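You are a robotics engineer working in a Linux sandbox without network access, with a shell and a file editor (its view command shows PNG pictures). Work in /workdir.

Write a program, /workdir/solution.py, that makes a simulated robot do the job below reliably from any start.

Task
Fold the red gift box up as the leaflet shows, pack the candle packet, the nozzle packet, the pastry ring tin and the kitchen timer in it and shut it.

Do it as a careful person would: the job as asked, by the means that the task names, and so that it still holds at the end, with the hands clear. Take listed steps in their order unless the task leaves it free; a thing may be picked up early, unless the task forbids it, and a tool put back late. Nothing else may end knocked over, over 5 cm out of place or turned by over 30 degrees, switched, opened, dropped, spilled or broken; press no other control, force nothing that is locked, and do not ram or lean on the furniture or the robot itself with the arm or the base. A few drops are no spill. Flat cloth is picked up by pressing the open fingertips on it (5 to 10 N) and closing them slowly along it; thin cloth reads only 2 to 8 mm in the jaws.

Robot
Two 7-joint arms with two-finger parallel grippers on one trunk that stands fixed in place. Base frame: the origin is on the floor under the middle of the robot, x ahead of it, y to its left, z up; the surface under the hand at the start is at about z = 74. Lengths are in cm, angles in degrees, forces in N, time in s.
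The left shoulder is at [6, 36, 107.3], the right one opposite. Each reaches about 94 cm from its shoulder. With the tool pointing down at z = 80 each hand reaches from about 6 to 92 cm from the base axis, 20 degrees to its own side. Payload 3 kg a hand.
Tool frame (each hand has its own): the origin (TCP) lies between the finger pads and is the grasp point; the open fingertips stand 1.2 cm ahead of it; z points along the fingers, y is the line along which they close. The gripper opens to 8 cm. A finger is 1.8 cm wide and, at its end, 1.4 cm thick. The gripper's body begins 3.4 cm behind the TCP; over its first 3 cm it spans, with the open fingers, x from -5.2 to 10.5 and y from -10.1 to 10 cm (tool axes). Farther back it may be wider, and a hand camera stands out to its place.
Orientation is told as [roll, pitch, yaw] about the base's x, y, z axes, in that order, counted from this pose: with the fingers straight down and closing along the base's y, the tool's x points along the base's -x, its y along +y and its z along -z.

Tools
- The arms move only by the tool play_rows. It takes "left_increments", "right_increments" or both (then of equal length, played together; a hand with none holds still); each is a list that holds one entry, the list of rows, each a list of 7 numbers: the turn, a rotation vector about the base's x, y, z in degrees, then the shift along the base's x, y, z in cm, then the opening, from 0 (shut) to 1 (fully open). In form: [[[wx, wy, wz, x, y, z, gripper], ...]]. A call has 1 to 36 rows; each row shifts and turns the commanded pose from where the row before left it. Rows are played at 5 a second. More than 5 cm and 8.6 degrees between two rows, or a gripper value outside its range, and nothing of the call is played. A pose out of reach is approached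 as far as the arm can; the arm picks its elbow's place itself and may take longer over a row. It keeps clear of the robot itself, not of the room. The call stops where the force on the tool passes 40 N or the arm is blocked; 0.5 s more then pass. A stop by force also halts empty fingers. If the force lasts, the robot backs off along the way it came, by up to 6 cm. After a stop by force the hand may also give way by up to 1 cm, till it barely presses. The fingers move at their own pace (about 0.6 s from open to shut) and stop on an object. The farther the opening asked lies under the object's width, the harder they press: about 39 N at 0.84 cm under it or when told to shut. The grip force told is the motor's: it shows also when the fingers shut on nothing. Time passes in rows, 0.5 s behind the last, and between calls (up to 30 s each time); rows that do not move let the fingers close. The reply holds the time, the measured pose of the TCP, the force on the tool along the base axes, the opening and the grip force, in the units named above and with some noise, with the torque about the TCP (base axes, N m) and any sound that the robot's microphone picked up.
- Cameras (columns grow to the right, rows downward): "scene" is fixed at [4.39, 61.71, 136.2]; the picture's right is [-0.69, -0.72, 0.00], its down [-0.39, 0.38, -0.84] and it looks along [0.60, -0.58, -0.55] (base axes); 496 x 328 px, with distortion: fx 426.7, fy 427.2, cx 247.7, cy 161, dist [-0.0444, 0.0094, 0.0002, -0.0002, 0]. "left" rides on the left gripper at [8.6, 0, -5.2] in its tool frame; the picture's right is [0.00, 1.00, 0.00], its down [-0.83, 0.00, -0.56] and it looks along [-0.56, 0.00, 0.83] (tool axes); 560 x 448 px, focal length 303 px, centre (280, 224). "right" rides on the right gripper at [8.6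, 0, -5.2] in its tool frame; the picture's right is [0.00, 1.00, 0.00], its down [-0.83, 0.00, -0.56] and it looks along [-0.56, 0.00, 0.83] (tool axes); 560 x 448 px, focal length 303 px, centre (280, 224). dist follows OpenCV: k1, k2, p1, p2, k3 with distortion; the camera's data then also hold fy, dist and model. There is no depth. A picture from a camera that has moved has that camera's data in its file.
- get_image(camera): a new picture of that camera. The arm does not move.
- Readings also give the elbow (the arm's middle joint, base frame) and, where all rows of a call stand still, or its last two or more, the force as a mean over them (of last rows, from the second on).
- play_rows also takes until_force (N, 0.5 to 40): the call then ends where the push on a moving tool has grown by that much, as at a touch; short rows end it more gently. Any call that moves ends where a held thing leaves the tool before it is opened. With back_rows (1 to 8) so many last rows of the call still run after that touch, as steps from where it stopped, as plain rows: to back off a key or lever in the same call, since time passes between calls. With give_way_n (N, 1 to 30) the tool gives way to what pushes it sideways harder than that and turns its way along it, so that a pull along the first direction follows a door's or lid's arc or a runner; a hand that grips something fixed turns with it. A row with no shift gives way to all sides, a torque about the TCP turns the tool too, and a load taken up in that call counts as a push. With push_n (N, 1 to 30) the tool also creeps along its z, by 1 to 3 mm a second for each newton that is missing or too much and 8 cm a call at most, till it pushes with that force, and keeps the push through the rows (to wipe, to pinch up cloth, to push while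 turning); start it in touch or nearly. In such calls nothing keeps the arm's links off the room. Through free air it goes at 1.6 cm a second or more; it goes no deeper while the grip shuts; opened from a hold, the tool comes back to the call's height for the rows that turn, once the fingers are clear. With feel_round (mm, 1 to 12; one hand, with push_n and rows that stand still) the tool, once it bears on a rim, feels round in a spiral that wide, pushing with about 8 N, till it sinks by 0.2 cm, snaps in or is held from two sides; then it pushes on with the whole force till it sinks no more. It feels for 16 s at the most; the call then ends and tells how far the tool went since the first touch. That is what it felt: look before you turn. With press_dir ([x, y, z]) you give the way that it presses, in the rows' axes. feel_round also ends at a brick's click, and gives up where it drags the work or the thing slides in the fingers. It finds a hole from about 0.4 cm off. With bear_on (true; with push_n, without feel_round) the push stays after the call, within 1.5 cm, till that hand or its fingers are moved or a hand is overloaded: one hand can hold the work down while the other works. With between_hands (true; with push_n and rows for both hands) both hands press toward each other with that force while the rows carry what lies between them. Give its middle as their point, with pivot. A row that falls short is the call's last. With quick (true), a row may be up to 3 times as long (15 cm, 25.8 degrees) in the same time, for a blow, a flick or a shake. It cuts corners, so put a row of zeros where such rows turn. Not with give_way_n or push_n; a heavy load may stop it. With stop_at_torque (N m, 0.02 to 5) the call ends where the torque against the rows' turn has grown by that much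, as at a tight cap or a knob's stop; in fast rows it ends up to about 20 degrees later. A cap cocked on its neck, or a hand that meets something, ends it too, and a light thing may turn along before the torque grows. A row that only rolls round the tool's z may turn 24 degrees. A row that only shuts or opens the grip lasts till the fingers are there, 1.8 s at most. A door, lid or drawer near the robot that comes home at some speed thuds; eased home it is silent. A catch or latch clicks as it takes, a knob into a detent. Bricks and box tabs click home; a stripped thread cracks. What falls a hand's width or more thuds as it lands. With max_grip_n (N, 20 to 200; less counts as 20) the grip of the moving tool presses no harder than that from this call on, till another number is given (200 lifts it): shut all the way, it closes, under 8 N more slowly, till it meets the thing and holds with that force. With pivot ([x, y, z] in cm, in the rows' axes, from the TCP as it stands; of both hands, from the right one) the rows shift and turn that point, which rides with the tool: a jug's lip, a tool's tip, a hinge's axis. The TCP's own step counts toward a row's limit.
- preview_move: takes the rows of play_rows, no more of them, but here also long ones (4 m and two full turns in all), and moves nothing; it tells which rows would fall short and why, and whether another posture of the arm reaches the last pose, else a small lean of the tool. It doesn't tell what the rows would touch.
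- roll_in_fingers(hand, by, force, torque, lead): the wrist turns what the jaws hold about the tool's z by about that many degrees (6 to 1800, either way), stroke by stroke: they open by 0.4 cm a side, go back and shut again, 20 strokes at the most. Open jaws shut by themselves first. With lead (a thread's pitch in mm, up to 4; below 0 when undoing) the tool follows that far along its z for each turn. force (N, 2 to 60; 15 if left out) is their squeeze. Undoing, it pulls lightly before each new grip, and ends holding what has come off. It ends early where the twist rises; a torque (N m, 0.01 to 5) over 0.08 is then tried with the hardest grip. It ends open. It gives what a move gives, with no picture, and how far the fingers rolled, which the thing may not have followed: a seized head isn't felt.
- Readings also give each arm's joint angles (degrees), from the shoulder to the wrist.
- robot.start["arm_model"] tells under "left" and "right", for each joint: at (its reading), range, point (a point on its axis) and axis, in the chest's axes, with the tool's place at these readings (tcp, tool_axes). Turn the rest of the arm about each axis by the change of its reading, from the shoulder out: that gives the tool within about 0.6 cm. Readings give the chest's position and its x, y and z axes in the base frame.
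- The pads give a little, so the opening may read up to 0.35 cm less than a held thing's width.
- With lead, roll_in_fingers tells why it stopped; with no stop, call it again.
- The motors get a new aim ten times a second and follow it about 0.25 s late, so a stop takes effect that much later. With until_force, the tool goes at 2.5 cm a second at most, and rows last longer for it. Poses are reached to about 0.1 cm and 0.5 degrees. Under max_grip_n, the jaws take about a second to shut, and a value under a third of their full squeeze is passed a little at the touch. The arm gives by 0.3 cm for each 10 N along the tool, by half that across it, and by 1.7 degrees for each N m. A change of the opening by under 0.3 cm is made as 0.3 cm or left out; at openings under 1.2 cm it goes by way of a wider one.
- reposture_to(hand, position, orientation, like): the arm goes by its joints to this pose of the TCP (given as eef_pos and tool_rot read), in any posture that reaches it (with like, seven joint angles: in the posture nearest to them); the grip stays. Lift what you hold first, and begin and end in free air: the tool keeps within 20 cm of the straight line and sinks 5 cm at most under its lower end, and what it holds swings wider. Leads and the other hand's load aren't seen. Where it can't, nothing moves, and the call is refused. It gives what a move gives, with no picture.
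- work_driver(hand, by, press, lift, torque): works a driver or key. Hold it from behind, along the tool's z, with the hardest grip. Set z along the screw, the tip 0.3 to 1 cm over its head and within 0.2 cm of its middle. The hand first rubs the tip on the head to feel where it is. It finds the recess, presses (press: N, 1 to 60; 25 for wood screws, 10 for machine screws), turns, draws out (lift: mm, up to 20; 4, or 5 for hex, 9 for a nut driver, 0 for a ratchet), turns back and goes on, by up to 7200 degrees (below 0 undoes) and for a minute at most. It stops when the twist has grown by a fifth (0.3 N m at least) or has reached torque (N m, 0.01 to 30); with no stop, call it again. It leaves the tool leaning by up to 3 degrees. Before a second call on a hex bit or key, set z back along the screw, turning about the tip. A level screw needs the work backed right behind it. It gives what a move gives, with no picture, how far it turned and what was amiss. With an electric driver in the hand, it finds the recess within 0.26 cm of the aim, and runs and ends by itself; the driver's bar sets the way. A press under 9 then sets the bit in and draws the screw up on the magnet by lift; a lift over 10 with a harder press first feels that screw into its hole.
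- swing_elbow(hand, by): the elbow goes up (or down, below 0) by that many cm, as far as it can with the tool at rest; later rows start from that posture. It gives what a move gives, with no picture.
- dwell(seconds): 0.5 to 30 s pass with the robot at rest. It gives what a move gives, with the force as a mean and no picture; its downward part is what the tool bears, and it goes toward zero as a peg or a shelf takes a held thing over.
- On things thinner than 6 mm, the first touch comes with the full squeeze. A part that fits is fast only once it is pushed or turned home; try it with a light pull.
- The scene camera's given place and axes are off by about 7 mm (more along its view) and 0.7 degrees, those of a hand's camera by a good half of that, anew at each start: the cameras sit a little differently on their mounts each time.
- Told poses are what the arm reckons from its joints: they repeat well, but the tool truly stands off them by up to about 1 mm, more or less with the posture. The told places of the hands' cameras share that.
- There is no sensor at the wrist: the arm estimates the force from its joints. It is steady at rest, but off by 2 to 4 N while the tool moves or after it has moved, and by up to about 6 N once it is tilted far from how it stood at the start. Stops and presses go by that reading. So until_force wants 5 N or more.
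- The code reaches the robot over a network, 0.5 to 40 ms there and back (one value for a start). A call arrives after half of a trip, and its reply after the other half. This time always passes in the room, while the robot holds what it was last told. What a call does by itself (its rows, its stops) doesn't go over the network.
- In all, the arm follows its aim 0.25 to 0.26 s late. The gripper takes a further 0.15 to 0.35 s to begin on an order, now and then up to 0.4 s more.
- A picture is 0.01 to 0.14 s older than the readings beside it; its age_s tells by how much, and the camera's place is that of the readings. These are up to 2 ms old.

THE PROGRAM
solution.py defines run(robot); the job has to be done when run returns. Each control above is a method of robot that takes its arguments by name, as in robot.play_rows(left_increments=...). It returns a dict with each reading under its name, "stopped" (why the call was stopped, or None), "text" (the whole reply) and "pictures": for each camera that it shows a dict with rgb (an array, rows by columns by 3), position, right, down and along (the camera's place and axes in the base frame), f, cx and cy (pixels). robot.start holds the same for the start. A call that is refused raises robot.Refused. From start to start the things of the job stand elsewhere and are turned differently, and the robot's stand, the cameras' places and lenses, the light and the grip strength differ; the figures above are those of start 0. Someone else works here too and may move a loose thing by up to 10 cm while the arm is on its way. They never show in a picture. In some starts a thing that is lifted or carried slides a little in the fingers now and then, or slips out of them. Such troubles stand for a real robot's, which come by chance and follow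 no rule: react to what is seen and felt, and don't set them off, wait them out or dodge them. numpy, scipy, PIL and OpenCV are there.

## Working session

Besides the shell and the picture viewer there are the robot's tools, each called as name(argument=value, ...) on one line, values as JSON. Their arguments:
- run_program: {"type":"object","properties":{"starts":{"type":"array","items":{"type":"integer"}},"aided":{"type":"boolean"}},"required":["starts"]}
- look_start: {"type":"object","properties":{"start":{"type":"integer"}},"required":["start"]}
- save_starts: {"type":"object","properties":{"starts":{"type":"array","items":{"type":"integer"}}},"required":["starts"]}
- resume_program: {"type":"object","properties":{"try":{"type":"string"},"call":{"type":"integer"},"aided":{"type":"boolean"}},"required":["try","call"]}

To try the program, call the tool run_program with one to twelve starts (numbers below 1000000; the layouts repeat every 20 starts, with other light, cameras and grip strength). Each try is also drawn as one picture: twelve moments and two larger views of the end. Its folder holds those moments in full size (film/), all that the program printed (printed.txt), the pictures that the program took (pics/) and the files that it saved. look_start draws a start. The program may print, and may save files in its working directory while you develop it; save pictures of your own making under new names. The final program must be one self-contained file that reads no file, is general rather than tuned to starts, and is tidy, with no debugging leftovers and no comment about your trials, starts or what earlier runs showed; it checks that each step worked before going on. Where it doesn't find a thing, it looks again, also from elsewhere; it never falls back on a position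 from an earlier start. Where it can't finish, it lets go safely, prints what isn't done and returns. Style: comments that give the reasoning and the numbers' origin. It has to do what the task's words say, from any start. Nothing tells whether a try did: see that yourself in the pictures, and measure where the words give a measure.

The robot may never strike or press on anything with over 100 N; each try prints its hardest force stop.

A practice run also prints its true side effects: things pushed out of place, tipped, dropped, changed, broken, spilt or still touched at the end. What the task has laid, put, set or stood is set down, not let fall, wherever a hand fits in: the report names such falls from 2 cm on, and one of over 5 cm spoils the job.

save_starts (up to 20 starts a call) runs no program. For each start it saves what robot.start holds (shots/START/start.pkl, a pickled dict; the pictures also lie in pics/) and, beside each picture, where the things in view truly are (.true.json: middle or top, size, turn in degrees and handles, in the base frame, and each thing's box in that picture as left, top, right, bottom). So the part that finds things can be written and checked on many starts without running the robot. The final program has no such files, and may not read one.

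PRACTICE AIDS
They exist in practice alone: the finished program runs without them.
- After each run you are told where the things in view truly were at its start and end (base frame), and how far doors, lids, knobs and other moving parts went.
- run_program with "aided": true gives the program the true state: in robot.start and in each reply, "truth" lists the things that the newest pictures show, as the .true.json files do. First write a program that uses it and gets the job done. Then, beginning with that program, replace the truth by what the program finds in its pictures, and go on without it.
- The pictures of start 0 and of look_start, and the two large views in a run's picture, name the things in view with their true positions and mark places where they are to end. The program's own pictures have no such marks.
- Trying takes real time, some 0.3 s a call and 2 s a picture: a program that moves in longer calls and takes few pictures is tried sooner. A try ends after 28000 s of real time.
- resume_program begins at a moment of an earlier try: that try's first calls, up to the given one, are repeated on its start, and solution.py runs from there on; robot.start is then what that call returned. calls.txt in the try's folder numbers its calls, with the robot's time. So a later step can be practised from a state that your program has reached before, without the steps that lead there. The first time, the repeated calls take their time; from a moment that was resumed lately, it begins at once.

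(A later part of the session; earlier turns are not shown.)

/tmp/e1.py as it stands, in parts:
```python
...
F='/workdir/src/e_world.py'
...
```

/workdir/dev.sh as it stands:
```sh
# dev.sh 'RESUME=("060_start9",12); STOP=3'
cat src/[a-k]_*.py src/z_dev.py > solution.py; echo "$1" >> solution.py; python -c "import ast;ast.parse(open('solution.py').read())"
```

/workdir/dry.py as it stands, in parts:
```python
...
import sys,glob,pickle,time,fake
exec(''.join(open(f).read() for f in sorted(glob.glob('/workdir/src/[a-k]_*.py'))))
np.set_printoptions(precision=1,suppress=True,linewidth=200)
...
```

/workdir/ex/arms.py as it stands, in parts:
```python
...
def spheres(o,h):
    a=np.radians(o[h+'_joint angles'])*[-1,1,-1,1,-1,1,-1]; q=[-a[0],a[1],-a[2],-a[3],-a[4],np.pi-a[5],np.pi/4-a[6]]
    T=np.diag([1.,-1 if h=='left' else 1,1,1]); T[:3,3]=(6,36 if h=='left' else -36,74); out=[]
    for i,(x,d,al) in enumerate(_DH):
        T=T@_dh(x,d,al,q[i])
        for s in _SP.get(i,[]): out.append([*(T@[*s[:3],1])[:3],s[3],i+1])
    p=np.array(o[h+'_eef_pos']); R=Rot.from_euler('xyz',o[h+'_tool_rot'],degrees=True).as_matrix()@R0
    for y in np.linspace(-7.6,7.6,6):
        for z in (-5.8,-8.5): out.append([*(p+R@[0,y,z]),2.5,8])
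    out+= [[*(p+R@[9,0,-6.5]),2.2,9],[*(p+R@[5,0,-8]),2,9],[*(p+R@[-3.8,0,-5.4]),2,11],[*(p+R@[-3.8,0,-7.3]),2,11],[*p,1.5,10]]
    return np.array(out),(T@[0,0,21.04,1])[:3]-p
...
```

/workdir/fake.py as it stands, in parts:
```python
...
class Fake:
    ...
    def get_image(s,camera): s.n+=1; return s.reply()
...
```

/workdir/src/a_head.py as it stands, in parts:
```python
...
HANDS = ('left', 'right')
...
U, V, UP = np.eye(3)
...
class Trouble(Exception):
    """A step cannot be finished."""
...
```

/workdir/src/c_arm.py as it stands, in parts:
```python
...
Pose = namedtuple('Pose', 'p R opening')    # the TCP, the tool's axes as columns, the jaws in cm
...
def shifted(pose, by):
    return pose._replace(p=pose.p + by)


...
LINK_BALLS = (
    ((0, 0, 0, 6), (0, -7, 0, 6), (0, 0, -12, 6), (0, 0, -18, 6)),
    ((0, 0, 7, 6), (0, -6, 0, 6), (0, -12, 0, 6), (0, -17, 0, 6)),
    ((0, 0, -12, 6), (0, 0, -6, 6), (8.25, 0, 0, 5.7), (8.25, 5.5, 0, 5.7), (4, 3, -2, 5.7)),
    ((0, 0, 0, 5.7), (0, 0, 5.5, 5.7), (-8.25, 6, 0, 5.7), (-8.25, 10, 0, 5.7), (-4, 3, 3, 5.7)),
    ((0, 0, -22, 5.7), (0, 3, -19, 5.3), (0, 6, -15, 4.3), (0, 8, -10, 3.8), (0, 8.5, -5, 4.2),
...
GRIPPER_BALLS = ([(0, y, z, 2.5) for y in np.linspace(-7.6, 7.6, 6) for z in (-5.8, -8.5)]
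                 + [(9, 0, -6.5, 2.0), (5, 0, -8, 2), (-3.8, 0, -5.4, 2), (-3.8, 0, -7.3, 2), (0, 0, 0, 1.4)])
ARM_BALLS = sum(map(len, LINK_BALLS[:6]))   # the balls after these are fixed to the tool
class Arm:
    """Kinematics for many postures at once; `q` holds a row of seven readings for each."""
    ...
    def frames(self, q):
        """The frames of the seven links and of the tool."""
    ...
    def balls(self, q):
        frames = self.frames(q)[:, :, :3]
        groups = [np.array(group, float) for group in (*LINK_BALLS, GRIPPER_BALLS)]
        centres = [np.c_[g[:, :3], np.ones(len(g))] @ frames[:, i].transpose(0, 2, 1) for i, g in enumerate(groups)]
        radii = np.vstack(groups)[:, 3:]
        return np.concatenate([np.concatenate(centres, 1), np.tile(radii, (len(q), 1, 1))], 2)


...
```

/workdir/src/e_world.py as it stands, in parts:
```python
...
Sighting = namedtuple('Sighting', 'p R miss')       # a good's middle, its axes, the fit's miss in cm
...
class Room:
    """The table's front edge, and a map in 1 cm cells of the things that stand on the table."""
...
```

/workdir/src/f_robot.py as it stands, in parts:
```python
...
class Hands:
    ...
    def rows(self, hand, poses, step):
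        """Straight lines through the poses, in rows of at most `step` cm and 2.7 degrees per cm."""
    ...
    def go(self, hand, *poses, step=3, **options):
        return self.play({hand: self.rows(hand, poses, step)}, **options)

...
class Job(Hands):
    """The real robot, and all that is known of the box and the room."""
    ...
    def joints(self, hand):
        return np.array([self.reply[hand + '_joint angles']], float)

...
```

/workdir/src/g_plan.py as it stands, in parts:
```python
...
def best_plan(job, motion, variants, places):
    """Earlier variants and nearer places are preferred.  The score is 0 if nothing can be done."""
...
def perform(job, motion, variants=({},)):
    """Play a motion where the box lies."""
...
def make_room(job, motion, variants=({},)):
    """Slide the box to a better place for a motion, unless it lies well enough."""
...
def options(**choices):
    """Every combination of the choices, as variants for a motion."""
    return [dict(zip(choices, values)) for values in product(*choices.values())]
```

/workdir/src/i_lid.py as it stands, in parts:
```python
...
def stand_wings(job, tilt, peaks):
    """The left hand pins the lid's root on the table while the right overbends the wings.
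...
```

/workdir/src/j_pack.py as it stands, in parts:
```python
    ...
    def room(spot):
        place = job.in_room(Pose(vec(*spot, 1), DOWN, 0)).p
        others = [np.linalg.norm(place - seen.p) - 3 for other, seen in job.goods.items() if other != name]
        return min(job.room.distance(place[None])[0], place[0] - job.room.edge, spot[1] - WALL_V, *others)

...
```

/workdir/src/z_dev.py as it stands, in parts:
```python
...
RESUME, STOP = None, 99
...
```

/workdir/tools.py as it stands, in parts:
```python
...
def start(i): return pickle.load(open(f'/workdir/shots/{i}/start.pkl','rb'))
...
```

run_program(starts=[0,11], aided=true)

```text
start 0: the program ran to its end; ended at 71 s after 53 calls; force stops 0; side effects: none; picture: runs/069_start0/film.png
truly, at the start (base frame, cm): red gift box middle [69.5, -14.2, 74.1], turned 180.0 degrees; candle packet middle [67.6, 27.9, 75.4], turned -132.0 degrees; red gift box inside top [69.5, -14.3, 74.3], turned 180.0 degrees; nozzle packet middle [53.0, 22.6, 75.4], turned -127.0 degrees; pastry ring tin middle [61.6, 32.9, 75.4], turned 140.0 degrees; kitchen timer middle [58.9, 17.6, 75.4], turned 140.0 degrees; red gift box right side middle [59.4, -14.1, 74.1], turned to -0.0 degrees (shut 90.0, open 0.0); red gift box front wall middle [69.5, -3.5, 74.1], turned to -0.0 degrees (shut 90.0, open 0.0); red gift box left side middle [79.6, -14.2, 74.1], turned to -0.0 degrees (shut 90.0, open 0.0); red gift box wall top middle [69.5, -0.7, 74.1], turned to -0.0 degrees (shut 90.0, open 0.0); red gift box back wall middle [69.5, -24.8, 74.1], turned to -0.0 degrees (shut 90.0, open 0.0); red gift box right front ear middle [59.4, -3.4, 74.1], turned to -0.0 degrees (shut 90.0, open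 0.0); red gift box right back ear middle [59.4, -24.7, 74.1], turned to 0.0 degrees (shut 90.0, open 0.0); red gift box inner wall middle [69.5, 2.0, 74.1], turned to 0.0 degrees (shut 90.0, open 0.0); red gift box left front ear middle [79.6, -3.4, 74.1], turned to -0.0 degrees (shut 90.0, open 0.0); white goods tray middle [60.2, 25.0, 74.6], turned 140.0 degrees
truly, at the end (base frame, cm): red gift box middle [70.2, -14.1, 74.2], turned -178.0 degrees; candle packet middle [67.6, 27.9, 75.4], turned -132.0 degrees; red gift box inside top [70.2, -14.2, 74.3], turned -178.0 degrees; nozzle packet middle [53.0, 22.6, 75.4], turned -127.0 degrees; pastry ring tin middle [61.6, 32.9, 75.4], turned 140.0 degrees; kitchen timer middle [58.9, 17.6, 75.4], turned 140.0 degrees; red gift box wall top middle [69.7, -0.7, 74.2], turned to -0.0 degrees (shut 90.0, open 0.0); red gift box inner wall middle [69.6, 2.1, 74.2], turned to -0.0 degrees (shut 90.0, open 0.0); red gift box front wall middle [69.8, -3.5, 74.2], turned to 0.1 degrees (shut 90.0, open 0.0); red gift box lid flap middle [71.2, -44.4, 74.1], turned to 0.0 degrees (shut 90.0, open 0.0); red gift box lid middle [70.9, -34.8, 74.1], turned to 0.0 degrees (shut 90.0, open 0.0); red gift box right front ear middle [59.8, -3.7, 75.0], turned to 0.0 degrees (shut 90.0, open 0.0); red gift box right lid wing middle [61.8, -35.4, 74.2], turned to 0.0 degrees (shut 90.0, open 0.0); red gift box left lid wing middle [80.0, -34.8, 74.2], turned to 0.0 degrees (shut 90.0, open 0.0); red gift box left front ear middle [79.9, -3.0, 74.2], turned to 0.0 degrees (shut 90.0, open 0.0); red gift box back wall middle [70.5, -24.7, 74.1], turned to -0.0 degrees (shut 90.0, open 0.0)
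truly, parts that move: red gift box right side turns from 90 (shut) to 0 (open) degrees: -0 at the start, -0 to 40.8 on the way, 19.2 at the end; red gift box front wall turns from 90 (shut) to 0 (open) degrees: -0 at the start, -0 to 0.1 on the way, 0.1 at the end; red gift box left side turns from 90 (shut) to 0 (open) degrees: -0 at the start, -0 to -0 on the way, 0 at the end; red gift box wall top turns from 90 (shut) to 0 (open) degrees: -0 at the start, -0 to -0 on the way, -0 at the end; red gift box back wall turns from 90 (shut) to 0 (open) degrees: -0 at the start, -0 to -0 on the way, -0 at the end; red gift box right front ear turns from 90 (shut) to 0 (open) degrees: -0 at the start, -0 to -0 on the way, 0 at the end; red gift box right back ear turns from 90 (shut) to 0 (open) degrees: 0 at the start, 0 to 0 on the way, 0 at the end; red gift box inner wall turns from 90 (shut) to 0 (open) degrees: 0 at the start, 0 to 0 on the way, -0 at the end
== #0 find the things
#3 t3 close_up  score 4.0 [ 69.2 -14.4  -0.9] {} 
== #19 test
#19 t22 lift_side  score 4.0 [ 69.4 -14.2  -0.2] bite=14 side=near lean=22 worker=right 
    table r 7.07 z 0.01 NS 0.0 FS 0.0 [ 69.6 -14.2   0. ] W [-2.  1.  3.] H [-12.   4.  26.]
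    ready r 6.60 z 0.17 NS 0.0 FS 0.0 [ 69.6 -14.2   0. ] W [-1.  0.  1.] H [-12.   4.  26.]
    up r 3.86 z 3.30 NS 40.8 FS 0.0 [ 70.3 -14.    2. ] W [-11.  -3.   4.] H [-1.  3. 26.]
    held r 3.84 z 3.31 NS 40.8 FS 0.0 [ 70.3 -14.    2. ] W [-11.  -3.   4.] H [-1.  3. 26.]
    off r 7.34 z 8.07 NS 19.2 FS 0.0 [ 70.3 -14.    2. ] W [-1.  1.  2.] H [-1.  3. 26.]
lift_side broken off: a hand fell short of its pose
  #49 inspect q1.00 err [-0.15  0.03 -0.11] NS=13.3/19.2
#49 t69 lift_side  score 0.0 None None 
lift_side broken off: the arms cannot reach for lift_side
  #53 inspect q1.00 err [-0.14  0.03 -0.13] NS=13.6/19.2 FS=-2.4/0.0
== #53 END keep 0.60 clicks 0

start 11: the program ran to its end; ended at 73 s after 52 calls; force stops 0; side effects: none; picture: runs/069_start11/film.png
truly, at the start (base frame, cm): red gift box middle [55.1, -35.5, 74.1], turned -169.0 degrees; candle packet middle [45.0, -3.0, 75.4], turned 68.0 degrees; red gift box inside top [55.2, -35.7, 74.3], turned -169.0 degrees; nozzle packet middle [56.9, 7.0, 75.4], turned 73.0 degrees; pastry ring tin middle [52.3, -5.7, 75.4], turned -20.0 degrees; kitchen timer middle [49.6, 9.7, 75.4], turned -20.0 degrees; white goods tray middle [50.9, 2.2, 74.6], turned -20.0 degrees; red gift box right side middle [45.2, -37.3, 74.1], turned to -0.0 degrees (shut 90.0, open 0.0); red gift box back wall middle [57.1, -45.9, 74.1], turned to -0.0 degrees (shut 90.0, open 0.0); red gift box front wall middle [53.2, -25.0, 74.1], turned to -0.0 degrees (shut 90.0, open 0.0); red gift box right back ear middle [47.1, -47.7, 74.1], turned to 0.0 degrees (shut 90.0, open 0.0); red gift box left side middle [65.1, -33.6, 74.1], turned to -0.0 degrees (shut 90.0, open 0.0); red gift box right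 front ear middle [43.2, -26.8, 74.1], turned to -0.0 degrees (shut 90.0, open 0.0); red gift box wall top middle [52.7, -22.3, 74.1], turned to -0.0 degrees (shut 90.0, open 0.0); red gift box left back ear middle [67.0, -44.0, 74.1], turned to 0.0 degrees (shut 90.0, open 0.0); red gift box inner wall middle [52.2, -19.6, 74.1], turned to 0.0 degrees (shut 90.0, open 0.0)
truly, at the end (base frame, cm): red gift box middle [55.7, -35.5, 74.2], turned -168.0 degrees; candle packet middle [45.0, -3.0, 75.4], turned 68.0 degrees; red gift box inside top [55.7, -35.7, 74.3], turned -168.0 degrees; nozzle packet middle [56.9, 7.0, 75.4], turned 73.0 degrees; pastry ring tin middle [52.3, -5.7, 75.4], turned -20.0 degrees; kitchen timer middle [49.6, 9.7, 75.4], turned -20.0 degrees; red gift box wall top middle [52.9, -22.4, 74.2], turned to -0.0 degrees (shut 90.0, open 0.0); red gift box inner wall middle [52.4, -19.7, 74.2], turned to -0.0 degrees (shut 90.0, open 0.0); red gift box front wall middle [53.5, -25.1, 74.2], turned to 0.0 degrees (shut 90.0, open 0.0); red gift box lid flap middle [61.9, -65.2, 74.1], turned to 0.0 degrees (shut 90.0, open 0.0); red gift box lid middle [59.9, -55.8, 74.1], turned to 0.0 degrees (shut 90.0, open 0.0); red gift box right front ear middle [43.7, -27.0, 75.0], turned to 0.0 degrees (shut 90.0, open 0.0); red gift box right lid wing middle [51.1, -58.0, 74.2], turned to 0.0 degrees (shut 90.0, open 0.0); red gift box left lid wing middle [68.9, -54.2, 74.2], turned to 0.0 degrees (shut 90.0, open 0.0); red gift box left front ear middle [63.4, -22.9, 74.2], turned to 0.0 degrees (shut 90.0, open 0.0); red gift box back wall middle [57.8, -45.9, 74.1], turned to -0.0 degrees (shut 90.0, open 0.0)
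truly, parts that move: red gift box right side turns from 90 (shut) to 0 (open) degrees: -0 at the start, -0 to 43.2 on the way, 20.6 at the end; red gift box back wall turns from 90 (shut) to 0 (open) degrees: -0 at the start, -0 to -0 on the way, -0 at the end; red gift box front wall turns from 90 (shut) to 0 (open) degrees: -0 at the start, -0 to 0.1 on the way, 0 at the end; red gift box right back ear turns from 90 (shut) to 0 (open) degrees: 0 at the start, 0 to 0 on the way, 0 at the end; red gift box left side turns from 90 (shut) to 0 (open) degrees: -0 at the start, -0 to -0 on the way, 0 at the end; red gift box right front ear turns from 90 (shut) to 0 (open) degrees: -0 at the start, -0 to -0 on the way, 0 at the end; red gift box wall top turns from 90 (shut) to 0 (open) degrees: -0 at the start, -0 to -0 on the way, -0 at the end; red gift box left back ear turns from 90 (shut) to 0 (open) degrees: 0 at the start, 0 to 0 on the way, 0 at the end
== #0 find the things
#3 t2 close_up  score 4.0 [ 54.8 -35.6  10.8] {} 
== #19 test
#19 t21 lift_side  score 4.0 [ 55.  -35.5  10.5] bite=14 side=near lean=22 worker=right 
    table r 7.07 z 0.05 NS 0.0 FS 0.0 [ 55.3 -35.7  11. ] W [ 1. -1.  2.] H [-4.  7. 26.]
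    ready r 6.55 z 0.16 NS 0.0 FS 0.0 [ 55.3 -35.7  11. ] W [-1.  0.  0.] H [-4.  7. 26.]
    up r 3.85 z 3.41 NS 43.0 FS 0.0 [ 55.9 -35.6  12. ] W [-10.  -7.   3.] H [ 6.  3. 26.]
    held r 3.83 z 3.42 NS 43.2 FS 0.0 [ 55.9 -35.6  12. ] W [-10.  -6.   3.] H [ 6.  3. 26.]
    off r 7.39 z 7.92 NS 20.6 FS 0.0 [ 55.9 -35.6  12. ] W [-1. -0. -1.] H [ 6.  3. 26.]
lift_side broken off: a hand fell short of its pose
  #49 inspect q0.99 err [-0.16  0.03 -0.34] NS=20.4/20.6
#49 t71 lift_side  score 0.0 None None 
lift_side broken off: the arms cannot reach for lift_side
  #52 inspect q0.98 err [-0.17  0.1  -0.34] FS=-1.0/0.0
== #52 END keep 0.60 clicks 0
```

```bash
cd /workdir; cat fake.py | cut -c1-220 | head -70; sed -n 448,470p runs/068_start7/calls.txt | tr '\n' ';'; ls runs/068_start7/ runs/068_start7/film; grep -n "#465" runs/068_start7/printed.txt
```

```text
"""kinematic stand-in for the robot: reach, joint limits and arm clearance of a program, without physics"""
import numpy as np, sys, tools
from scipy.spatial.transform import Rotation as Rot
R0=np.diag([-1.,1,-1])
exec(open('/workdir/ex/arms.py').read())
def rod(a,t):
    K=np.array([[0,-a[2],a[1]],[a[2],0,-a[0]],[-a[1],a[0],0]]); return np.eye(3)+np.sin(t)*K+(1-np.cos(t))*K@K
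class Arm:
    def __init__(s,m):
        s.at=np.array(m['at']); s.q=s.at.copy(); s.P=np.array(m['point'])+[0,0,107.3]; s.a=np.array(m['axis']); s.a/=np.linalg.norm(s.a,axis=1)[:,None]
        s.t=np.array(m['tcp'])+[0,0,107.3]; s.R=Rot.from_matrix(np.array(m['tool_axes']).T).as_matrix(); s.rg=np.array(m['range'])
    def fk(s,q):
        R=np.eye(3); t=np.zeros(3); P=[];Ax=[]
        for i in range(7):
            P.append(R@s.P[i]+t); Ax.append(R@s.a[i]); Q=rod(s.a[i],np.radians(q[i]-s.at[i])); t=t+R@(s.P[i]-Q@s.P[i]); R=R@Q
        p=R@s.t+t; P=np.array(P); Ax=np.array(Ax)
        return p,R@s.R,np.vstack([np.cross(Ax,p-P).T/30,Ax.T]),P,Ax
    def ik(s,p,R,it=12):
        for k in range(it):
            a,Q,J,_,_=s.fk(s.q); e=np.r_[(p-a)/30,Rot.from_matrix(R@Q.T).as_rotvec()]
            if np.linalg.norm(e)<3e-4: break
            e*=min(1,.08/np.linalg.norm(e)); free=np.ones(7)
            for _ in range(3):
                Jf=J*free; d=np.degrees(Jf.T@np.linalg.solve(Jf@Jf.T+1e-4*np.eye(6),e)); bad=(s.q+d<s.rg[:,0])|(s.q+d>s.rg[:,1])
                if not (bad&(free>0)).any(): break
                free[bad]=0
            s.q=np.clip(s.q+d,*s.rg.T)
        return np.linalg.norm(e[:3])*30+np.linalg.norm(e[3:])*20
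    def elbow(s): return s.fk(s.q)[3][3]
    def swing(s,by,out):
        p,R,*_=s.fk(s.q); z=s.elbow()[2]+by
        for k in range(400):
            _,_,J,P,Ax=s.fk(s.q); n=np.linalg.svd(J)[2][-1]; v=np.cross(Ax[:3],P[3]-P[:3]).T@n[:3]
            if v[1]*out*by>0: n=-n
            s.q=s.q+n*1.0; s.ik(p,R)
            if (s.elbow()[2]-z)*np.sign(by)>0: break
class Fake:
    class Refused(Exception): pass
    def __init__(s,i,quiet=True):
        s.st=tools.start(i); s.arm={h:Arm(s.st['arm_model'][h]) for h in ('left','right')}; s.g={h:1. for h in s.arm}; s.t=0; s.n=0; s.worst=(99,); s.log=[]
        s.truth=list(tools.truth(i).values()); s.cmd={h:a.fk(a.q)[:2] for h,a in s.arm.items()}
        s.start=dict(s.st,**s.reply()); s.start['pictures']=s.st['pictures']
    def reply(s,stop=None):
        o={'clock':round(s.t,1),'stopped':stop,'text':'','truth':s.truth if s.n==0 else None,'pictures':{'left':None,'right':None,'scene':None}}
        for h,a in s.arm.items():
            p,R,_,P,_=a.fk(a.q); o.update({h+'_eef_pos':list(p),h+'_tool_rot':list(Rot.from_matrix(R@R0).as_euler('xyz',degrees=True)),h+'_ft_force':[0,0,0],h+'_torque':[0,0,0],h+'_grip_width':8*s.g[h],h+'_gripper_force'
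        return o
    def play_rows(s,left_increments=None,right_increments=None,until_force=None,**kw):
        s.n+=1; rows={h:v[0] for h,v in (('left',left_increments),('right',right_increments)) if v}; stop=None; worst=(99,); err={h:0 for h in rows}; lim={h:99 for h in s.arm}
        for i in range(len(list(rows.values())[0])):
            for h,v in rows.items():
                r=np.array(v[i]); p,R=s.cmd[h]
                assert np.linalg.norm(r[3:6])<=5.001 and np.linalg.norm(r[:3])<=8.601 and 0<=r[6]<=1,(s.n,r)
                p,R=p+r[3:6],Rot.from_rotvec(r[:3],degrees=True).as_matrix()@R; s.g[h]=r[6]
                if until_force and (p+R[:,2]*1.2)[2]<74.2: stop='force'
                s.cmd[h]=(p,R); err[h]=max(err[h],s.arm[h].ik(p,R))
            s.t+=.2; worst=min(worst,clearance(s.reply())); lim={h:min(lim[h],float(np.min(np.minimum(a.q-a.rg[:,0],a.rg[:,1]-a.q)))) for h,a in s.arm.items()}
            if stop: break
        s.t+=.5; s.log.append((s.n,worst,err,lim))
        return s.reply(stop)
    def swing_elbow(s,hand,by):
        s.n+=1; s.arm[hand].swing(by,1 if hand=='left' else -1); return s.reply()
    def reposture_to(s,hand,position,orientation,like):
        s.n+=1; a=s.arm[hand]; q0=a.q.copy(); a.q=np.array(like,float); p=np.array(position); R=Rot.from_euler('xyz',orientation,degrees=True).as_matrix()@R0
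        e=a.ik(p,R,200); q1=a.q.copy(); worst=(99,)
        for k in np.linspace(0,1,12): a.q=q0+(q1-q0)*k; worst=min(worst,clearance(s.reply()))
        s.cmd[hand]=(p,R); s.t+=3; s.log.append((s.n,worst,{hand:e},{h:float(np.min(np.minimum(a.q-a.rg[:,0],a.rg[:,1]-a.q))) for h,a in s.arm.items()})); return s.reply()
    def put(s,hand,q): a=s.arm[hand]; a.q=np.array(q,float); s.cmd[hand]=a.fk(a.q)[:2]; s.start.update(s.reply())
    def dwell(s,seconds): s.n+=1; s.t+=seconds; return s.reply()
    def get_image(s,camera): s.n+=1; return s.reply()
448 745.2 s reposture_to;449 747.0 s reposture_to;450 748.3 s reposture_to;451 749.9 s play_rows;452 751.3 s play_rows;453 751.4 s get_image;454 751.4 s get_image;455 752.6 s play_rows;456 755.8 s play_rows;457 757.6 s play_rows;458 759.3 s play_rows;459 761.6 s play_rows;460 762.9 s play_rows;461 767.7 s play_rows;462 773.2 s dwell;463 775.5 s play_rows;464 776.6 s play_rows;465 781.0 s play_rows;466 782.8 s play_rows;467 783.6 s play_rows;468 785.6 s play_rows;469 786.9 s play_rows;470 789.4 s play_rows;runs/068_start7/:
calls.txt
film
film.png
goods.pkl
looks.pkl
pics
printed.txt
room.pkl
solution.py
state0.pkl
state122.pkl
state163.pkl
state19.pkl
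state205.pkl
state230.pkl
state261.pkl
state294.pkl
state317.pkl
state365.pkl
state417.pkl
state447.pkl
state478.pkl
state48.pkl
state529.pkl
state552.pkl
state70.pkl
state737.pkl
state773.pkl
state92.pkl

runs/068_start7/film:
00_0s.png
01_45s.png
02_85s.png
03_142s.png
04_202s.png
05_318s.png
06_440s.png
07_640s.png
08_748s.png
09_922s.png
10_1078s.png
11_1278s.png
55:   #465 the left forearm leant on something, up to 27 N | stopped in row 7 (left hand): the force on the tool passed its limit at 112 N (the readings are from after the
```

```bash
cd /workdir && cat > st.py <<'EOF'
"""job from a saved state, on the kinematic stand-in"""
import sys,glob,pickle,time,fake
exec(''.join(open(f).read() for f in sorted(glob.glob('/workdir/src/[a-k]_*.py'))))
np.set_printoptions(precision=1,suppress=True,linewidth=200)
def load(folder,n,cls=Job):
    d,reply,T,first=pickle.load(open('/workdir/runs/%s/state%d.pkl'%(folder,n),'rb')); job=cls.__new__(cls); job.__dict__.update(d)
    f=fake.Fake(int(folder.split('start')[1])%20)
    for h in HANDS: f.put(h,reply[h+'_joint angles']); a=Arm.__new__(Arm); a.__dict__.update(d['arms'][h]); job.arms[h]=a; job.aims[h]=Pose(*d['aims'][h])
    job.robot,job.reply=f,reply; job.goods={k:Sighting(*v) for k,v in d['goods'].items()}
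    job.room=Room.__new__(Room); job.room.__dict__.update({k:(v.astype(float) if isinstance(v,np.ndarray) else v) for k,v in pickle.load(open('/workdir/runs/%s/room.pkl'%folder,'rb')).items()})
    return job
def where(job):
    B={h:job.arms[h].balls(job.joints(h))[0] for h in HANDS}
    G=np.linalg.norm(B['left'][:,None,:3]-B['right'][None,:,:3],axis=2)-B['left'][:,3:]-B['right'][:,3]; G[ARM_BALLS:,ARM_BALLS:]=99
    i,j=np.unravel_index(G.argmin(),G.shape); return 'gap %.1f L%d R%d'%(G.min(),i,j),B['left'][i],B['right'][j],job.joints('left')[0].round(),job.joints('right')[0].round()
EOF
cat > /tmp/t1.py <<'EOF'
exec(open('/workdir/st.py').read())
class Dry(Job):
    def confirm(s,*a): pass
    def touch(s,hand,pose,force,step=0): s.go(hand,shifted(pose,.5*UP)); return 0
    def bear_on(s,*a): pass
    def play(s,rows,**k):
        Job.play(s,rows,**k); print(s.robot.n,*where(s))
job=load('068_start7',447,Dry)
V_=options(peaks=[{'far':156,'near':156}],tilt=(13,20))
make_room(job,stand_wings,V_); p=best_plan(job,stand_wings,V_,[job.box]); print(p.score,p.postures); job.postures=p.postures; stand_wings(job,**p.variant)
EOF
python /tmp/t1.py; cat ex/arms.py | cut -c1-200 | head -30
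```

```text
3.121602020983706 {'left': array([ 39. ,  29. ,  13.6,  95.3,  27.3,  42.2, -74.1]), 'right': array([ 52.3, -74.2, -70.7, 150.2, -55.6,  77.3, -51.3])}
4 gap 23.9 L47 R29 [ 48.4 -23.9 106.6   2. ] [ 40.5 -51.4 117.2   4.6] [ 39.  29.  14.  95.  27.  42. -74.] [ 52. -74. -71. 150. -56.  77. -51.]
5 gap 12.9 L29 R47 [ 49.3 -20.6 105.4   4.6] [ 43.9 -39.4 105.3   2. ] [ 44.  44.  14.  87.  26.  34. -73.] [ 60. -71. -72. 152. -56.  72. -43.]
6 gap 12.1 L23 R47 [ 38.4 -21.1 102.    5.2] [ 43.9 -39.4 105.3   2. ] [ 44.  53.  15.  84.  27.  28. -77.] [ 60. -71. -72. 152. -56.  72. -43.]
7 gap 11.1 L23 R43 [ 37.4 -23.8  97.2   5.2] [ 35.5 -40.9 104.8   2.5] [ 48.  63.  14.  74.  25.  28. -75.] [ 60. -71. -72. 152. -56.  72. -43.]
8 gap 11.4 L23 R43 [ 37.4 -24.   96.1   5.2] [ 35.5 -40.9 104.8   2.5] [ 48.  64.  14.  73.  25.  28. -75.] [ 60. -71. -72. 152. -56.  72. -43.]
9 gap 11.9 L23 R23 [ 37.4 -24.   96.1   5.2] [ 37.9 -46.2  97.4   5.2] [ 48.  64.  14.  73.  25.  28. -75.] [  85.  -72. -111.  137.  -83.   52.  -40.]
10 gap 11.4 L29 R48 [ 48.4 -23.8  90.8   4.6] [ 49.5 -41.   85.5   2. ] [ 48.  64.  14.  73.  25.  28. -75.] [  82.  -71. -111.  140.  -84.   52.  -39.]
11 gap 10.6 L48 R29 [ 46.1 -32.   83.7   2. ] [ 42.5 -45.3  94.    4.6] [ 48.  64.  14.  73.  25.  28. -75.] [  76.  -69. -114.  149.  -90.   49.  -36.]
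13 gap 10.9 L29 R48 [ 48.4 -23.8  90.8   4.6] [ 48.4 -40.7  86.2   2. ] [ 48.  64.  14.  73.  25.  28. -75.] [  80.  -70. -110.  143.  -84.   51.  -39.]
14 gap 10.3 L29 R47 [ 48.4 -23.8  90.8   4.6] [ 49.8 -40.6  89.3   2. ] [ 48.  64.  14.  73.  25.  28. -75.] [  78.  -68. -102.  143.  -77.   55.  -41.]
15 gap 9.3 L23 R31 [ 37.4 -24.   96.1   5.2] [ 34.9 -42.   90.4   4.6] [ 48.  64.  14.  73.  25.  28. -75.] [  65.  -64. -114.  162.  -96.   47.  -33.]
16 gap 9.7 L23 R31 [ 37.4 -24.   96.1   5.2] [ 36.9 -42.6  90.4   4.6] [ 48.  64.  14.  73.  25.  28. -75.] [  68.  -66. -113.  159.  -94.   48.  -34.]
17 gap 10.6 L48 R29 [ 46.1 -32.   83.7   2. ] [ 42.  -45.1  94.    4.6] [ 48.  64.  14.  73.  25.  28. -75.] [  75.  -69. -113.  150.  -91.   49.  -36.]
19 gap 9.8 L23 R31 [ 37.4 -24.   96.1   5.2] [ 38.  -43.   91.1   4.6] [ 48.  64.  14.  73.  25.  28. -75.] [  68.  -66. -112.  158.  -92.   49.  -35.]
20 gap 7.4 L23 R48 [ 37.4 -24.   96.1   5.2] [ 38.1 -37.7  91.2   2. ] [ 48.  64.  14.  73.  25.  28. -75.] [  60.  -64. -100.  163.  -82.   51.  -38.]
21 gap 11.5 L23 R43 [ 37.4 -24.   96.1   5.2] [ 35.6 -40.9 104.8   2.5] [ 48.  64.  14.  73.  25.  28. -75.] [ 58. -68. -71. 152. -54.  70. -45.]
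22 gap 10.8 L23 R43 [ 37.3 -23.9  98.    5.2] [ 35.6 -40.9 104.8   2.5] [ 48.  62.  14.  74.  25.  28. -74.] [ 58. -68. -71. 152. -54.  70. -45.]
23 gap 12.1 L29 R47 [ 49.  -21.5 103.3   4.6] [ 43.9 -39.4 105.3   2. ] [ 45.  47.  14.  85.  26.  33. -73.] [ 58. -68. -71. 152. -54.  70. -45.]
24 gap 12.3 L48 R29 [ 46.6 -29.7 108.1   2. ] [ 42.2 -45.6 117.3   4.6] [ 46.  36.  12.  84.  24.  44. -67.] [ 58. -68. -70. 152. -53.  70. -45.]
def _dh(a,d,al,q):
    ca,sa,c,s=np.cos(al),np.sin(al),np.cos(q),np.sin(q)
    return np.array([[c,-s,0,a],[s*ca,c*ca,-sa,-d*sa],[s*sa,c*sa,ca,d*ca],[0,0,0,1]])
_H=np.pi/2
_DH=[(0,33.3,0),(0,0,-_H),(0,31.6,_H),(8.25,0,_H),(-8.25,38.4,-_H),(0,0,_H),(8.8,0,_H)]
_SP={0:[(0,0,0,6),(0,-7,0,6),(0,0,-12,6),(0,0,-18,6)],1:[(0,0,7,6),(0,-6,0,6),(0,-12,0,6),(0,-17,0,6)],2:[(0,0,-12,6),(0,0,-6,6),(8.25,0,0,5.7),(8.25,5.5,0,5.7),(4,3,-2,5.7)],
3:[(0,0,0,5.7),(0,0,5.5,5.7),(-8.25,6,0,5.7),(-8.25,10,0,5.7),(-4,3,3,5.7)],
4:[(0,0,-22,5.7),(0,3,-19,5.3),(0,6,-15,4.3),(0,8,-10,3.8),(0,8.5,-5,4.2),(0,8,0,5.2),(0,5,0,5.2)],
5:[(0,0,0,5),(0,0,2,5),(8.8,0,0,4.7),(8.8,4,0,4.6),(8.8,-3,0,4.6),(4.4,1.5,0,5)],
6:[(0,0,7.5,4.6),(4.3,4.3,8,3.2)]}
def spheres(o,h):
    a=np.radians(o[h+'_joint angles'])*[-1,1,-1,1,-1,1,-1]; q=[-a[0],a[1],-a[2],-a[3],-a[4],np.pi-a[5],np.pi/4-a[6]]
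    T=np.diag([1.,-1 if h=='left' else 1,1,1]); T[:3,3]=(6,36 if h=='left' else -36,74); out=[]
    for i,(x,d,al) in enumerate(_DH):
        T=T@_dh(x,d,al,q[i])
        for s in _SP.get(i,[]): out.append([*(T@[*s[:3],1])[:3],s[3],i+1])
    p=np.array(o[h+'_eef_pos']); R=Rot.from_euler('xyz',o[h+'_tool_rot'],degrees=True).as_matrix()@R0
    for y in np.linspace(-7.6,7.6,6):
        for z in (-5.8,-8.5): out.append([*(p+R@[0,y,z]),2.5,8])
    out+= [[*(p+R@[9,0,-6.5]),2.2,9],[*(p+R@[5,0,-8]),2,9],[*(p+R@[-3.8,0,-5.4]),2,11],[*(p+R@[-3.8,0,-7.3]),2,11],[*p,1.5,10]]
    return np.array(out),(T@[0,0,21.04,1])[:3]-p
def clearance(o):
    a,_=spheres(o,'left'); c,_=spheres(o,'right')
    d=np.linalg.norm(a[:,None,:3]-c[None,:,:3],axis=2)-a[:,None,3]-c[None,:,3]
    i,j=np.unravel_index(d.argmin(),d.shape); return round(float(d.min()),1),int(a[i,4]),int(c[j,4])
```

```bash
cd /workdir && cat > ex/x2.py <<'EOF'

RESUME=("068_start7",447); STOP=0
def where(job):
    B={h:job.arms[h].balls(job.joints(h))[0] for h in HANDS}
    G=np.linalg.norm(B['left'][:,None,:3]-B['right'][None,:,:3],axis=2)-B['left'][:,3:]-B['right'][:,3]; G[ARM_BALLS:,ARM_BALLS:]=99
    i,j=np.unravel_index(G.argmin(),G.shape); return 'gap %.1f L%d R%d'%(G.min(),i,j),job.joints('left')[0].round().astype(int),job.joints('right')[0].round().astype(int)
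_play=Job.play
def play(s,rows,**k):
    if SPY.n<464:
        r=_play(s,rows,**k); print(SPY.n,SPY.clock,*where(s)); return r
    for pose in rows['right']:
        try: _play(s,{'right':[pose]},**k)
        finally: print(SPY.n,SPY.clock,*where(s),s.reply['left_ft_force']); s.robot.get_image(camera='scene')
    raise Trouble('done')
Job.play=play
def PRE(job):
    V_=options(peaks=[{'far':156,'near':156}],tilt=(13,20))
    make_room(job,stand_wings,V_); perform(job,stand_wings,V_)
back_off=lambda job:None
EOF
sh dev.sh "$(cat ex/x2.py)"; python - <<'EOF'
import pickle
s=pickle.load(open('/workdir/shots/7/start.pkl','rb')); print(s['arm_model']['right']['range'])
EOF
```

```text
[[-164.0, 164.0], [-99.0, 99.0], [-164.0, 164.0], [6.0, 174.0], [-164.0, 164.0], [-33.0, 179.0], [-209.0, 119.0]]
```

resume_program(try="068_start7", call=447, aided=true)

```text
start 7: the program ran to its end; ended at 785 s after 31 calls; force stops 0; side effects: gift lid is still touched; picture: runs/070_start7/film.png
truly, at the start (base frame, cm): red gift box middle [51.3, -19.2, 74.1], turned 151.0 degrees; candle packet middle [45.0, 22.4, 75.4], turned 62.0 degrees; red gift box inside top [51.2, -19.4, 74.3], turned 151.0 degrees; nozzle packet middle [57.9, 31.2, 75.4], turned 67.0 degrees; pastry ring tin middle [52.1, 19.0, 75.4], turned -26.0 degrees; kitchen timer middle [50.9, 34.5, 75.4], turned -26.0 degrees; white goods tray middle [51.5, 27.0, 74.6], turned -26.0 degrees; red gift box front wall middle [56.4, -9.9, 74.1], turned to -0.0 degrees (shut 90.0, open 0.0); red gift box left side middle [60.1, -24.1, 74.1], turned to -0.0 degrees (shut 90.0, open 0.0); red gift box right side middle [42.4, -14.3, 74.1], turned to -0.0 degrees (shut 90.0, open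 0.0); red gift box back wall middle [46.2, -28.5, 74.1], turned to -0.0 degrees (shut 90.0, open 0.0); red gift box wall top middle [57.7, -7.5, 74.1], turned to -0.0 degrees (shut 90.0, open 0.0); red gift box left front ear middle [65.3, -14.7, 74.1], turned to -0.0 degrees (shut 90.0, open 0.0); red gift box right front ear middle [47.6, -4.9, 74.1], turned to -0.0 degrees (shut 90.0, open 0.0); red gift box inner wall middle [59.1, -5.0, 74.1], turned to 0.0 degrees (shut 90.0, open 0.0); red gift box left back ear middle [55.0, -33.3, 74.1], turned to 0.0 degrees (shut 90.0, open 0.0)
truly, at the end (base frame, cm): red gift box middle [50.2, -18.9, 75.7], turned 164.0 degrees; red gift box right lid wing middle [36.3, -36.6, 75.6], turned to 51.6 degrees (shut 90.0, open 0.0); red gift box back wall middle [47.3, -28.9, 74.1], turned to 10.8 degrees (shut 90.0, open 0.0); red gift box lid middle [44.5, -38.6, 74.1], turned to 0.0 degrees (shut 90.0, open 0.0); red gift box right back ear middle [43.1, -25.6, 76.6], turned to 84.3 degrees (shut 90.0, open 0.0); red gift box left back ear middle [52.6, -28.5, 76.6], turned to 81.1 degrees (shut 90.0, open 0.0); red gift box left lid wing middle [51.2, -40.9, 76.0], turned to 92.6 degrees (shut 90.0, open 0.0); red gift box lid flap middle [42.0, -47.1, 75.7], turned to 52.3 degrees (shut 90.0, open 0.0); red gift box right side middle [42.7, -17.2, 78.1], turned to 89.6 degrees (shut 90.0, open 0.0); red gift box left side middle [57.4, -21.4, 78.1], turned to 89.0 degrees (shut 90.0, open 0.0); red gift box leaflet middle [79.6, -17.5, 87.3], turned -79.0 degrees
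truly, parts that move: red gift box front wall turns from 90 (shut) to 0 (open) degrees: -0 at the start, -0 to 91.4 on the way, 89.4 at the end; red gift box left side turns from 90 (shut) to 0 (open) degrees: -0 at the start, -0 to 147.1 on the way, 89 at the end; red gift box right side turns from 90 (shut) to 0 (open) degrees: -0 at the start, -0 to 146.8 on the way, 89.6 at the end; red gift box back wall turns from 90 (shut) to 0 (open) degrees: -0 at the start, -0.3 to 89.6 on the way, 10.8 at the end; red gift box wall top turns from 90 (shut) to 0 (open) degrees: -0 at the start, -0 to 97.2 on the way, 83.5 at the end; red gift box left front ear turns from 90 (shut) to 0 (open) degrees: -0 at the start, -9 to 133.5 on the way, 89.6 at the end; red gift box right front ear turns from 90 (shut) to 0 (open) degrees: -0 at the start, -8.9 to 138.4 on the way, 89.6 at the end; red gift box inner wall turns from 90 (shut) to 0 (open) degrees: 0 at the start, 0 to 105 on the way, 95.6 at the end
#447 t0 stand_wings  score 3.1 [ 49.9 -18.4 -16. ] peaks={'far': 156, 'near': 156} tilt=13 
451 749.3 gap 23.9 L47 R29 [ 38  29  15  96  26  42 -73] [ 53 -75 -71 150 -56  78 -51]
452 750.7 gap 12.8 L29 R47 [ 44  44  14  87  25  34 -72] [ 60 -72 -72 152 -57  73 -43]
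455 752.0 gap 12.4 L23 R47 [ 43  53  16  84  25  28 -76] [ 60 -72 -72 152 -57  73 -43]
456 755.1 gap 11.4 L23 R43 [ 47  63  15  74  23  28 -74] [ 60 -72 -72 152 -57  73 -43]
457 757.0 gap 11.6 L23 R43 [ 47  64  15  73  23  28 -74] [ 60 -72 -72 152 -57  73 -43]
458 758.8 gap 11.6 L23 R43 [ 47  64  15  73  23  28 -74] [ 60 -72 -72 152 -57  73 -43]
459 761.0 gap 12.1 L23 R23 [ 47  64  15  73  23  28 -74] [  84  -73 -111  137  -84   54  -40]
460 762.6 gap 11.6 L29 R48 [ 47  64  15  73  23  28 -74] [  82  -72 -111  140  -85   53  -39]
461 767.3 gap 10.6 L48 R29 [ 47  64  15  73  23  28 -74] [  76  -70 -113  149  -91   50  -36]
463 775.3 gap 11.0 L29 R48 [ 47  64  15  73  23  28 -74] [  80  -71 -110  143  -85   52  -39]
464 776.4 gap 10.6 L29 R47 [ 47  64  16  73  23  28 -74] [  77  -70 -102  143  -78   57  -41]
465 777.2 gap 9.7 L29 R47 [ 47  64  16  73  23  28 -74] [  74  -69 -102  148  -79   55  -40] [-7.1, 6.4, 22.9]
467 778.7 gap 9.4 L29 R47 [ 46  64  16  73  23  28 -74] [  70  -68 -101  152  -80   55  -39] [-8.6, 7.0, 23.9]
469 779.4 gap 9.3 L23 R48 [ 46  64  16  73  23  28 -74] [  65  -67 -101  157  -82   54  -38] [-8.3, 6.5, 23.7]
471 781.2 gap 8.1 L23 R48 [ 46  64  16  73  23  28 -74] [ 69 -27 -99 166 -48  19 -57] [-8.7, 5.8, 23.4]
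473 782.5 gap 7.3 L23 R48 [ 46  64  16  73  23  28 -74] [ 60 -20 -88 172 -36  13 -67] [-7.0, 5.2, 22.9]
475 783.4 gap 7.2 L23 R23 [ 46  64  16  73  23  27 -74] [  87  -16 -113  172  -25    4  -75] [-9.6, 6.4, 24.6]
477 785.0 gap 6.3 L23 R23 [ 46  64  16  73  23  27 -74] [ 114  -18 -139  170  -24   -2  -76] [-8.0, 6.2, 23.3]
FAILED done
```

```bash
cd /workdir; cat > /tmp/t2.py <<'EOF'
exec(open('/workdir/st.py').read())
job=load('068_start7',447); a=job.arms['right']
link=np.concatenate([[i]*len(g) for i,g in enumerate((*LINK_BALLS,GRIPPER_BALLS))])
for q in ([70,-68,-101,152,-80,55,-39],[65,-67,-101,157,-82,54,-38],[60,-65,-100,162,-83,53,-37],[69,-27,-99,166,-48,19,-57],[60,-20,-88,172,-36,13,-67],[87,-16,-113,172,-25,4,-75],[114,-18,-139,170,-24,-2,-76]):
    q=np.array([q],float); B=a.balls(q)[0]; F=a.frames(q)[0,:,:3,3]
    G=np.linalg.norm(B[:,None,:3]-B[None,:,:3],axis=2)-B[:,3:]-B[:,3]; G[(link[None]-link[:,None])<4]=99
    i,j=np.unravel_index(G.argmin(),G.shape); print('self %.1f'%G.min(),link[i],link[j],j,'elbow',F[3],'wrist',F[4],'tcp',F[7],'min r %.1f'%(np.hypot(B[12:,0],B[12:,1])-B[12:,3]).min())
EOF
python /tmp/t2.py; ls runs/070_start7/pics | tail -8
```

```text
self 6.7 0 4 21 elbow [  3.4 -66.9 117.7] wrist [ 35.6 -50.9 101.9] tcp [ 44.1 -41.5  83.4] min r 49.0
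self 4.1 0 4 22 elbow [  0.8 -66.3 118.2] wrist [ 32.7 -50.4 101.7] tcp [ 41.2 -41.1  83.1] min r 47.0
self 1.3 0 4 22 elbow [ -1.6 -65.4 119.4] wrist [ 29.9 -49.7 101.9] tcp [ 38.3 -40.5  83.2] min r 44.9
self 2.0 0 4 22 elbow [  8.1 -53.4 134.9] wrist [ 28.9 -46.8 102.2] tcp [ 38.5 -39.9  83.1] min r 42.2
self 1.4 0 4 22 elbow [  7.9 -49.2 137.1] wrist [ 26.1 -44.7 102.6] tcp [ 36.2 -39.3  83.3] min r 38.8
self 2.0 0 4 22 elbow [ 13.  -48.2 136.8] wrist [ 25.7 -43.8  99.9] tcp [ 35.9 -39.6  80.3] min r 38.8
self 4.2 0 4 22 elbow [ 17.3 -48.1 135.4] wrist [ 25.9 -43.6  97.4] tcp [ 36.  -39.7  77.7] min r 39.2
525_scene.json
525_scene.png
527_scene.json
527_scene.png
529_scene.json
529_scene.png
531_scene.json
531_scene.png
```

View /workdir/runs/070_start7/film.png

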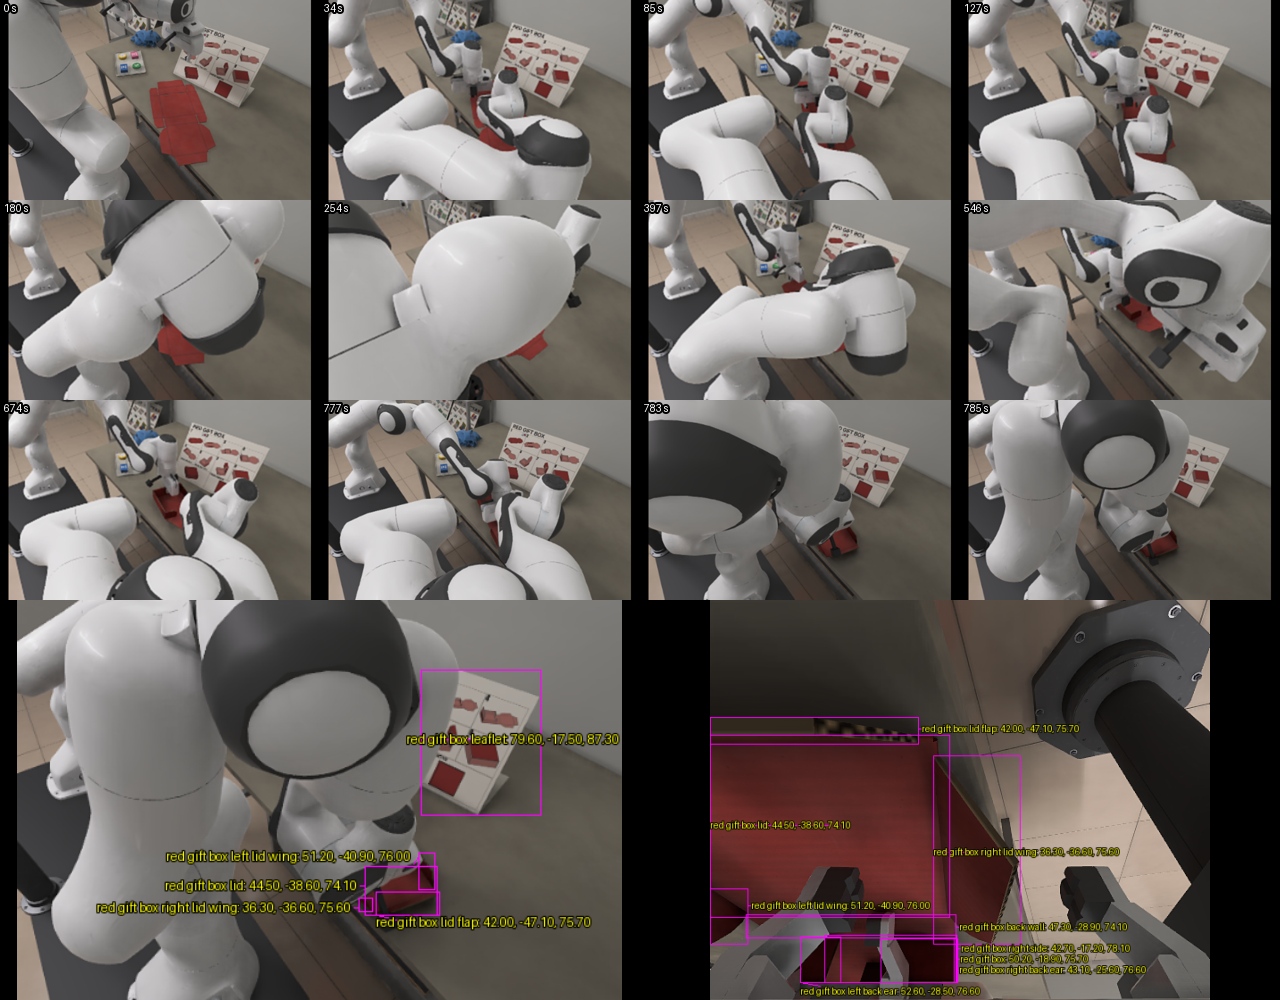

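```bash
cd /workdir && cat > /tmp/t3.py <<'EOF'
exec(open('/workdir/st.py').read())
job=load('068_start7',447); a=job.arms['right']
link=np.concatenate([[i]*len(g) for i,g in enumerate((*LINK_BALLS,GRIPPER_BALLS))])
q=np.random.default_rng(0).uniform(a.usable+10,a.high-10,(4000,7)); B=a.balls(q)
G=np.linalg.norm(B[:,:,None,:3]-B[:,None,:,:3],axis=3)-B[:,:,None,3]-B[:,None,:,3]
for i in range(5):
  for j in range(i+2,8):
    g=G[:,link==i][:,:,link==j].min((1,2))
    if g.min()<6: print(i,j,np.percentile(g,[0,2,10,30,50,90]))
g=G[:,link==4][:,:,link==7].min((1,2))
for lo in range(0,170,20): m=(q[:,5]>lo)&(q[:,5]<lo+20); print(lo,np.percentile(g[m],[0,10,50,100]))
EOF
python /tmp/t3.py
```

```text
0 4 [-6.6  7.7 15.8 24.1 31.1 38.5]
0 5 [-4.2 10.2 17.7 30.5 42.2 57.3]
0 6 [-6.8 10.4 20.4 34.3 46.6 65.3]
0 7 [-6.3  5.2 17.1 31.7 43.4 65.4]
1 3 [5.1 5.1 5.1 5.1 5.1 5.1]
1 4 [ 1.4  8.8 11.6 16.7 20.6 23.4]
1 5 [ 3.1 13.  19.7 30.8 38.  44.5]
1 6 [-3.  13.8 23.5 35.1 42.3 54. ]
1 7 [-6.4  8.1 19.3 31.5 38.6 55.8]
4 6 [0.7 0.8 2.2 2.8 2.8 2.8]
4 7 [-1.9  0.2  3.7  5.2  6.3  7.6]
0 [4.7 4.9 6.5 7.8]
20 [4.7 4.9 6.5 7.7]
40 [4.7 4.9 6.5 7.8]
60 [4.7 4.9 6.5 7.8]
80 [4.7 4.8 6.5 7.7]
100 [4.7 4.9 6.5 7.8]
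120 [4.3 4.9 6.3 7.8]
140 [0.2 1.9 4.2 7.8]
160 [-1.9 -1.   0.7  4.9]
```

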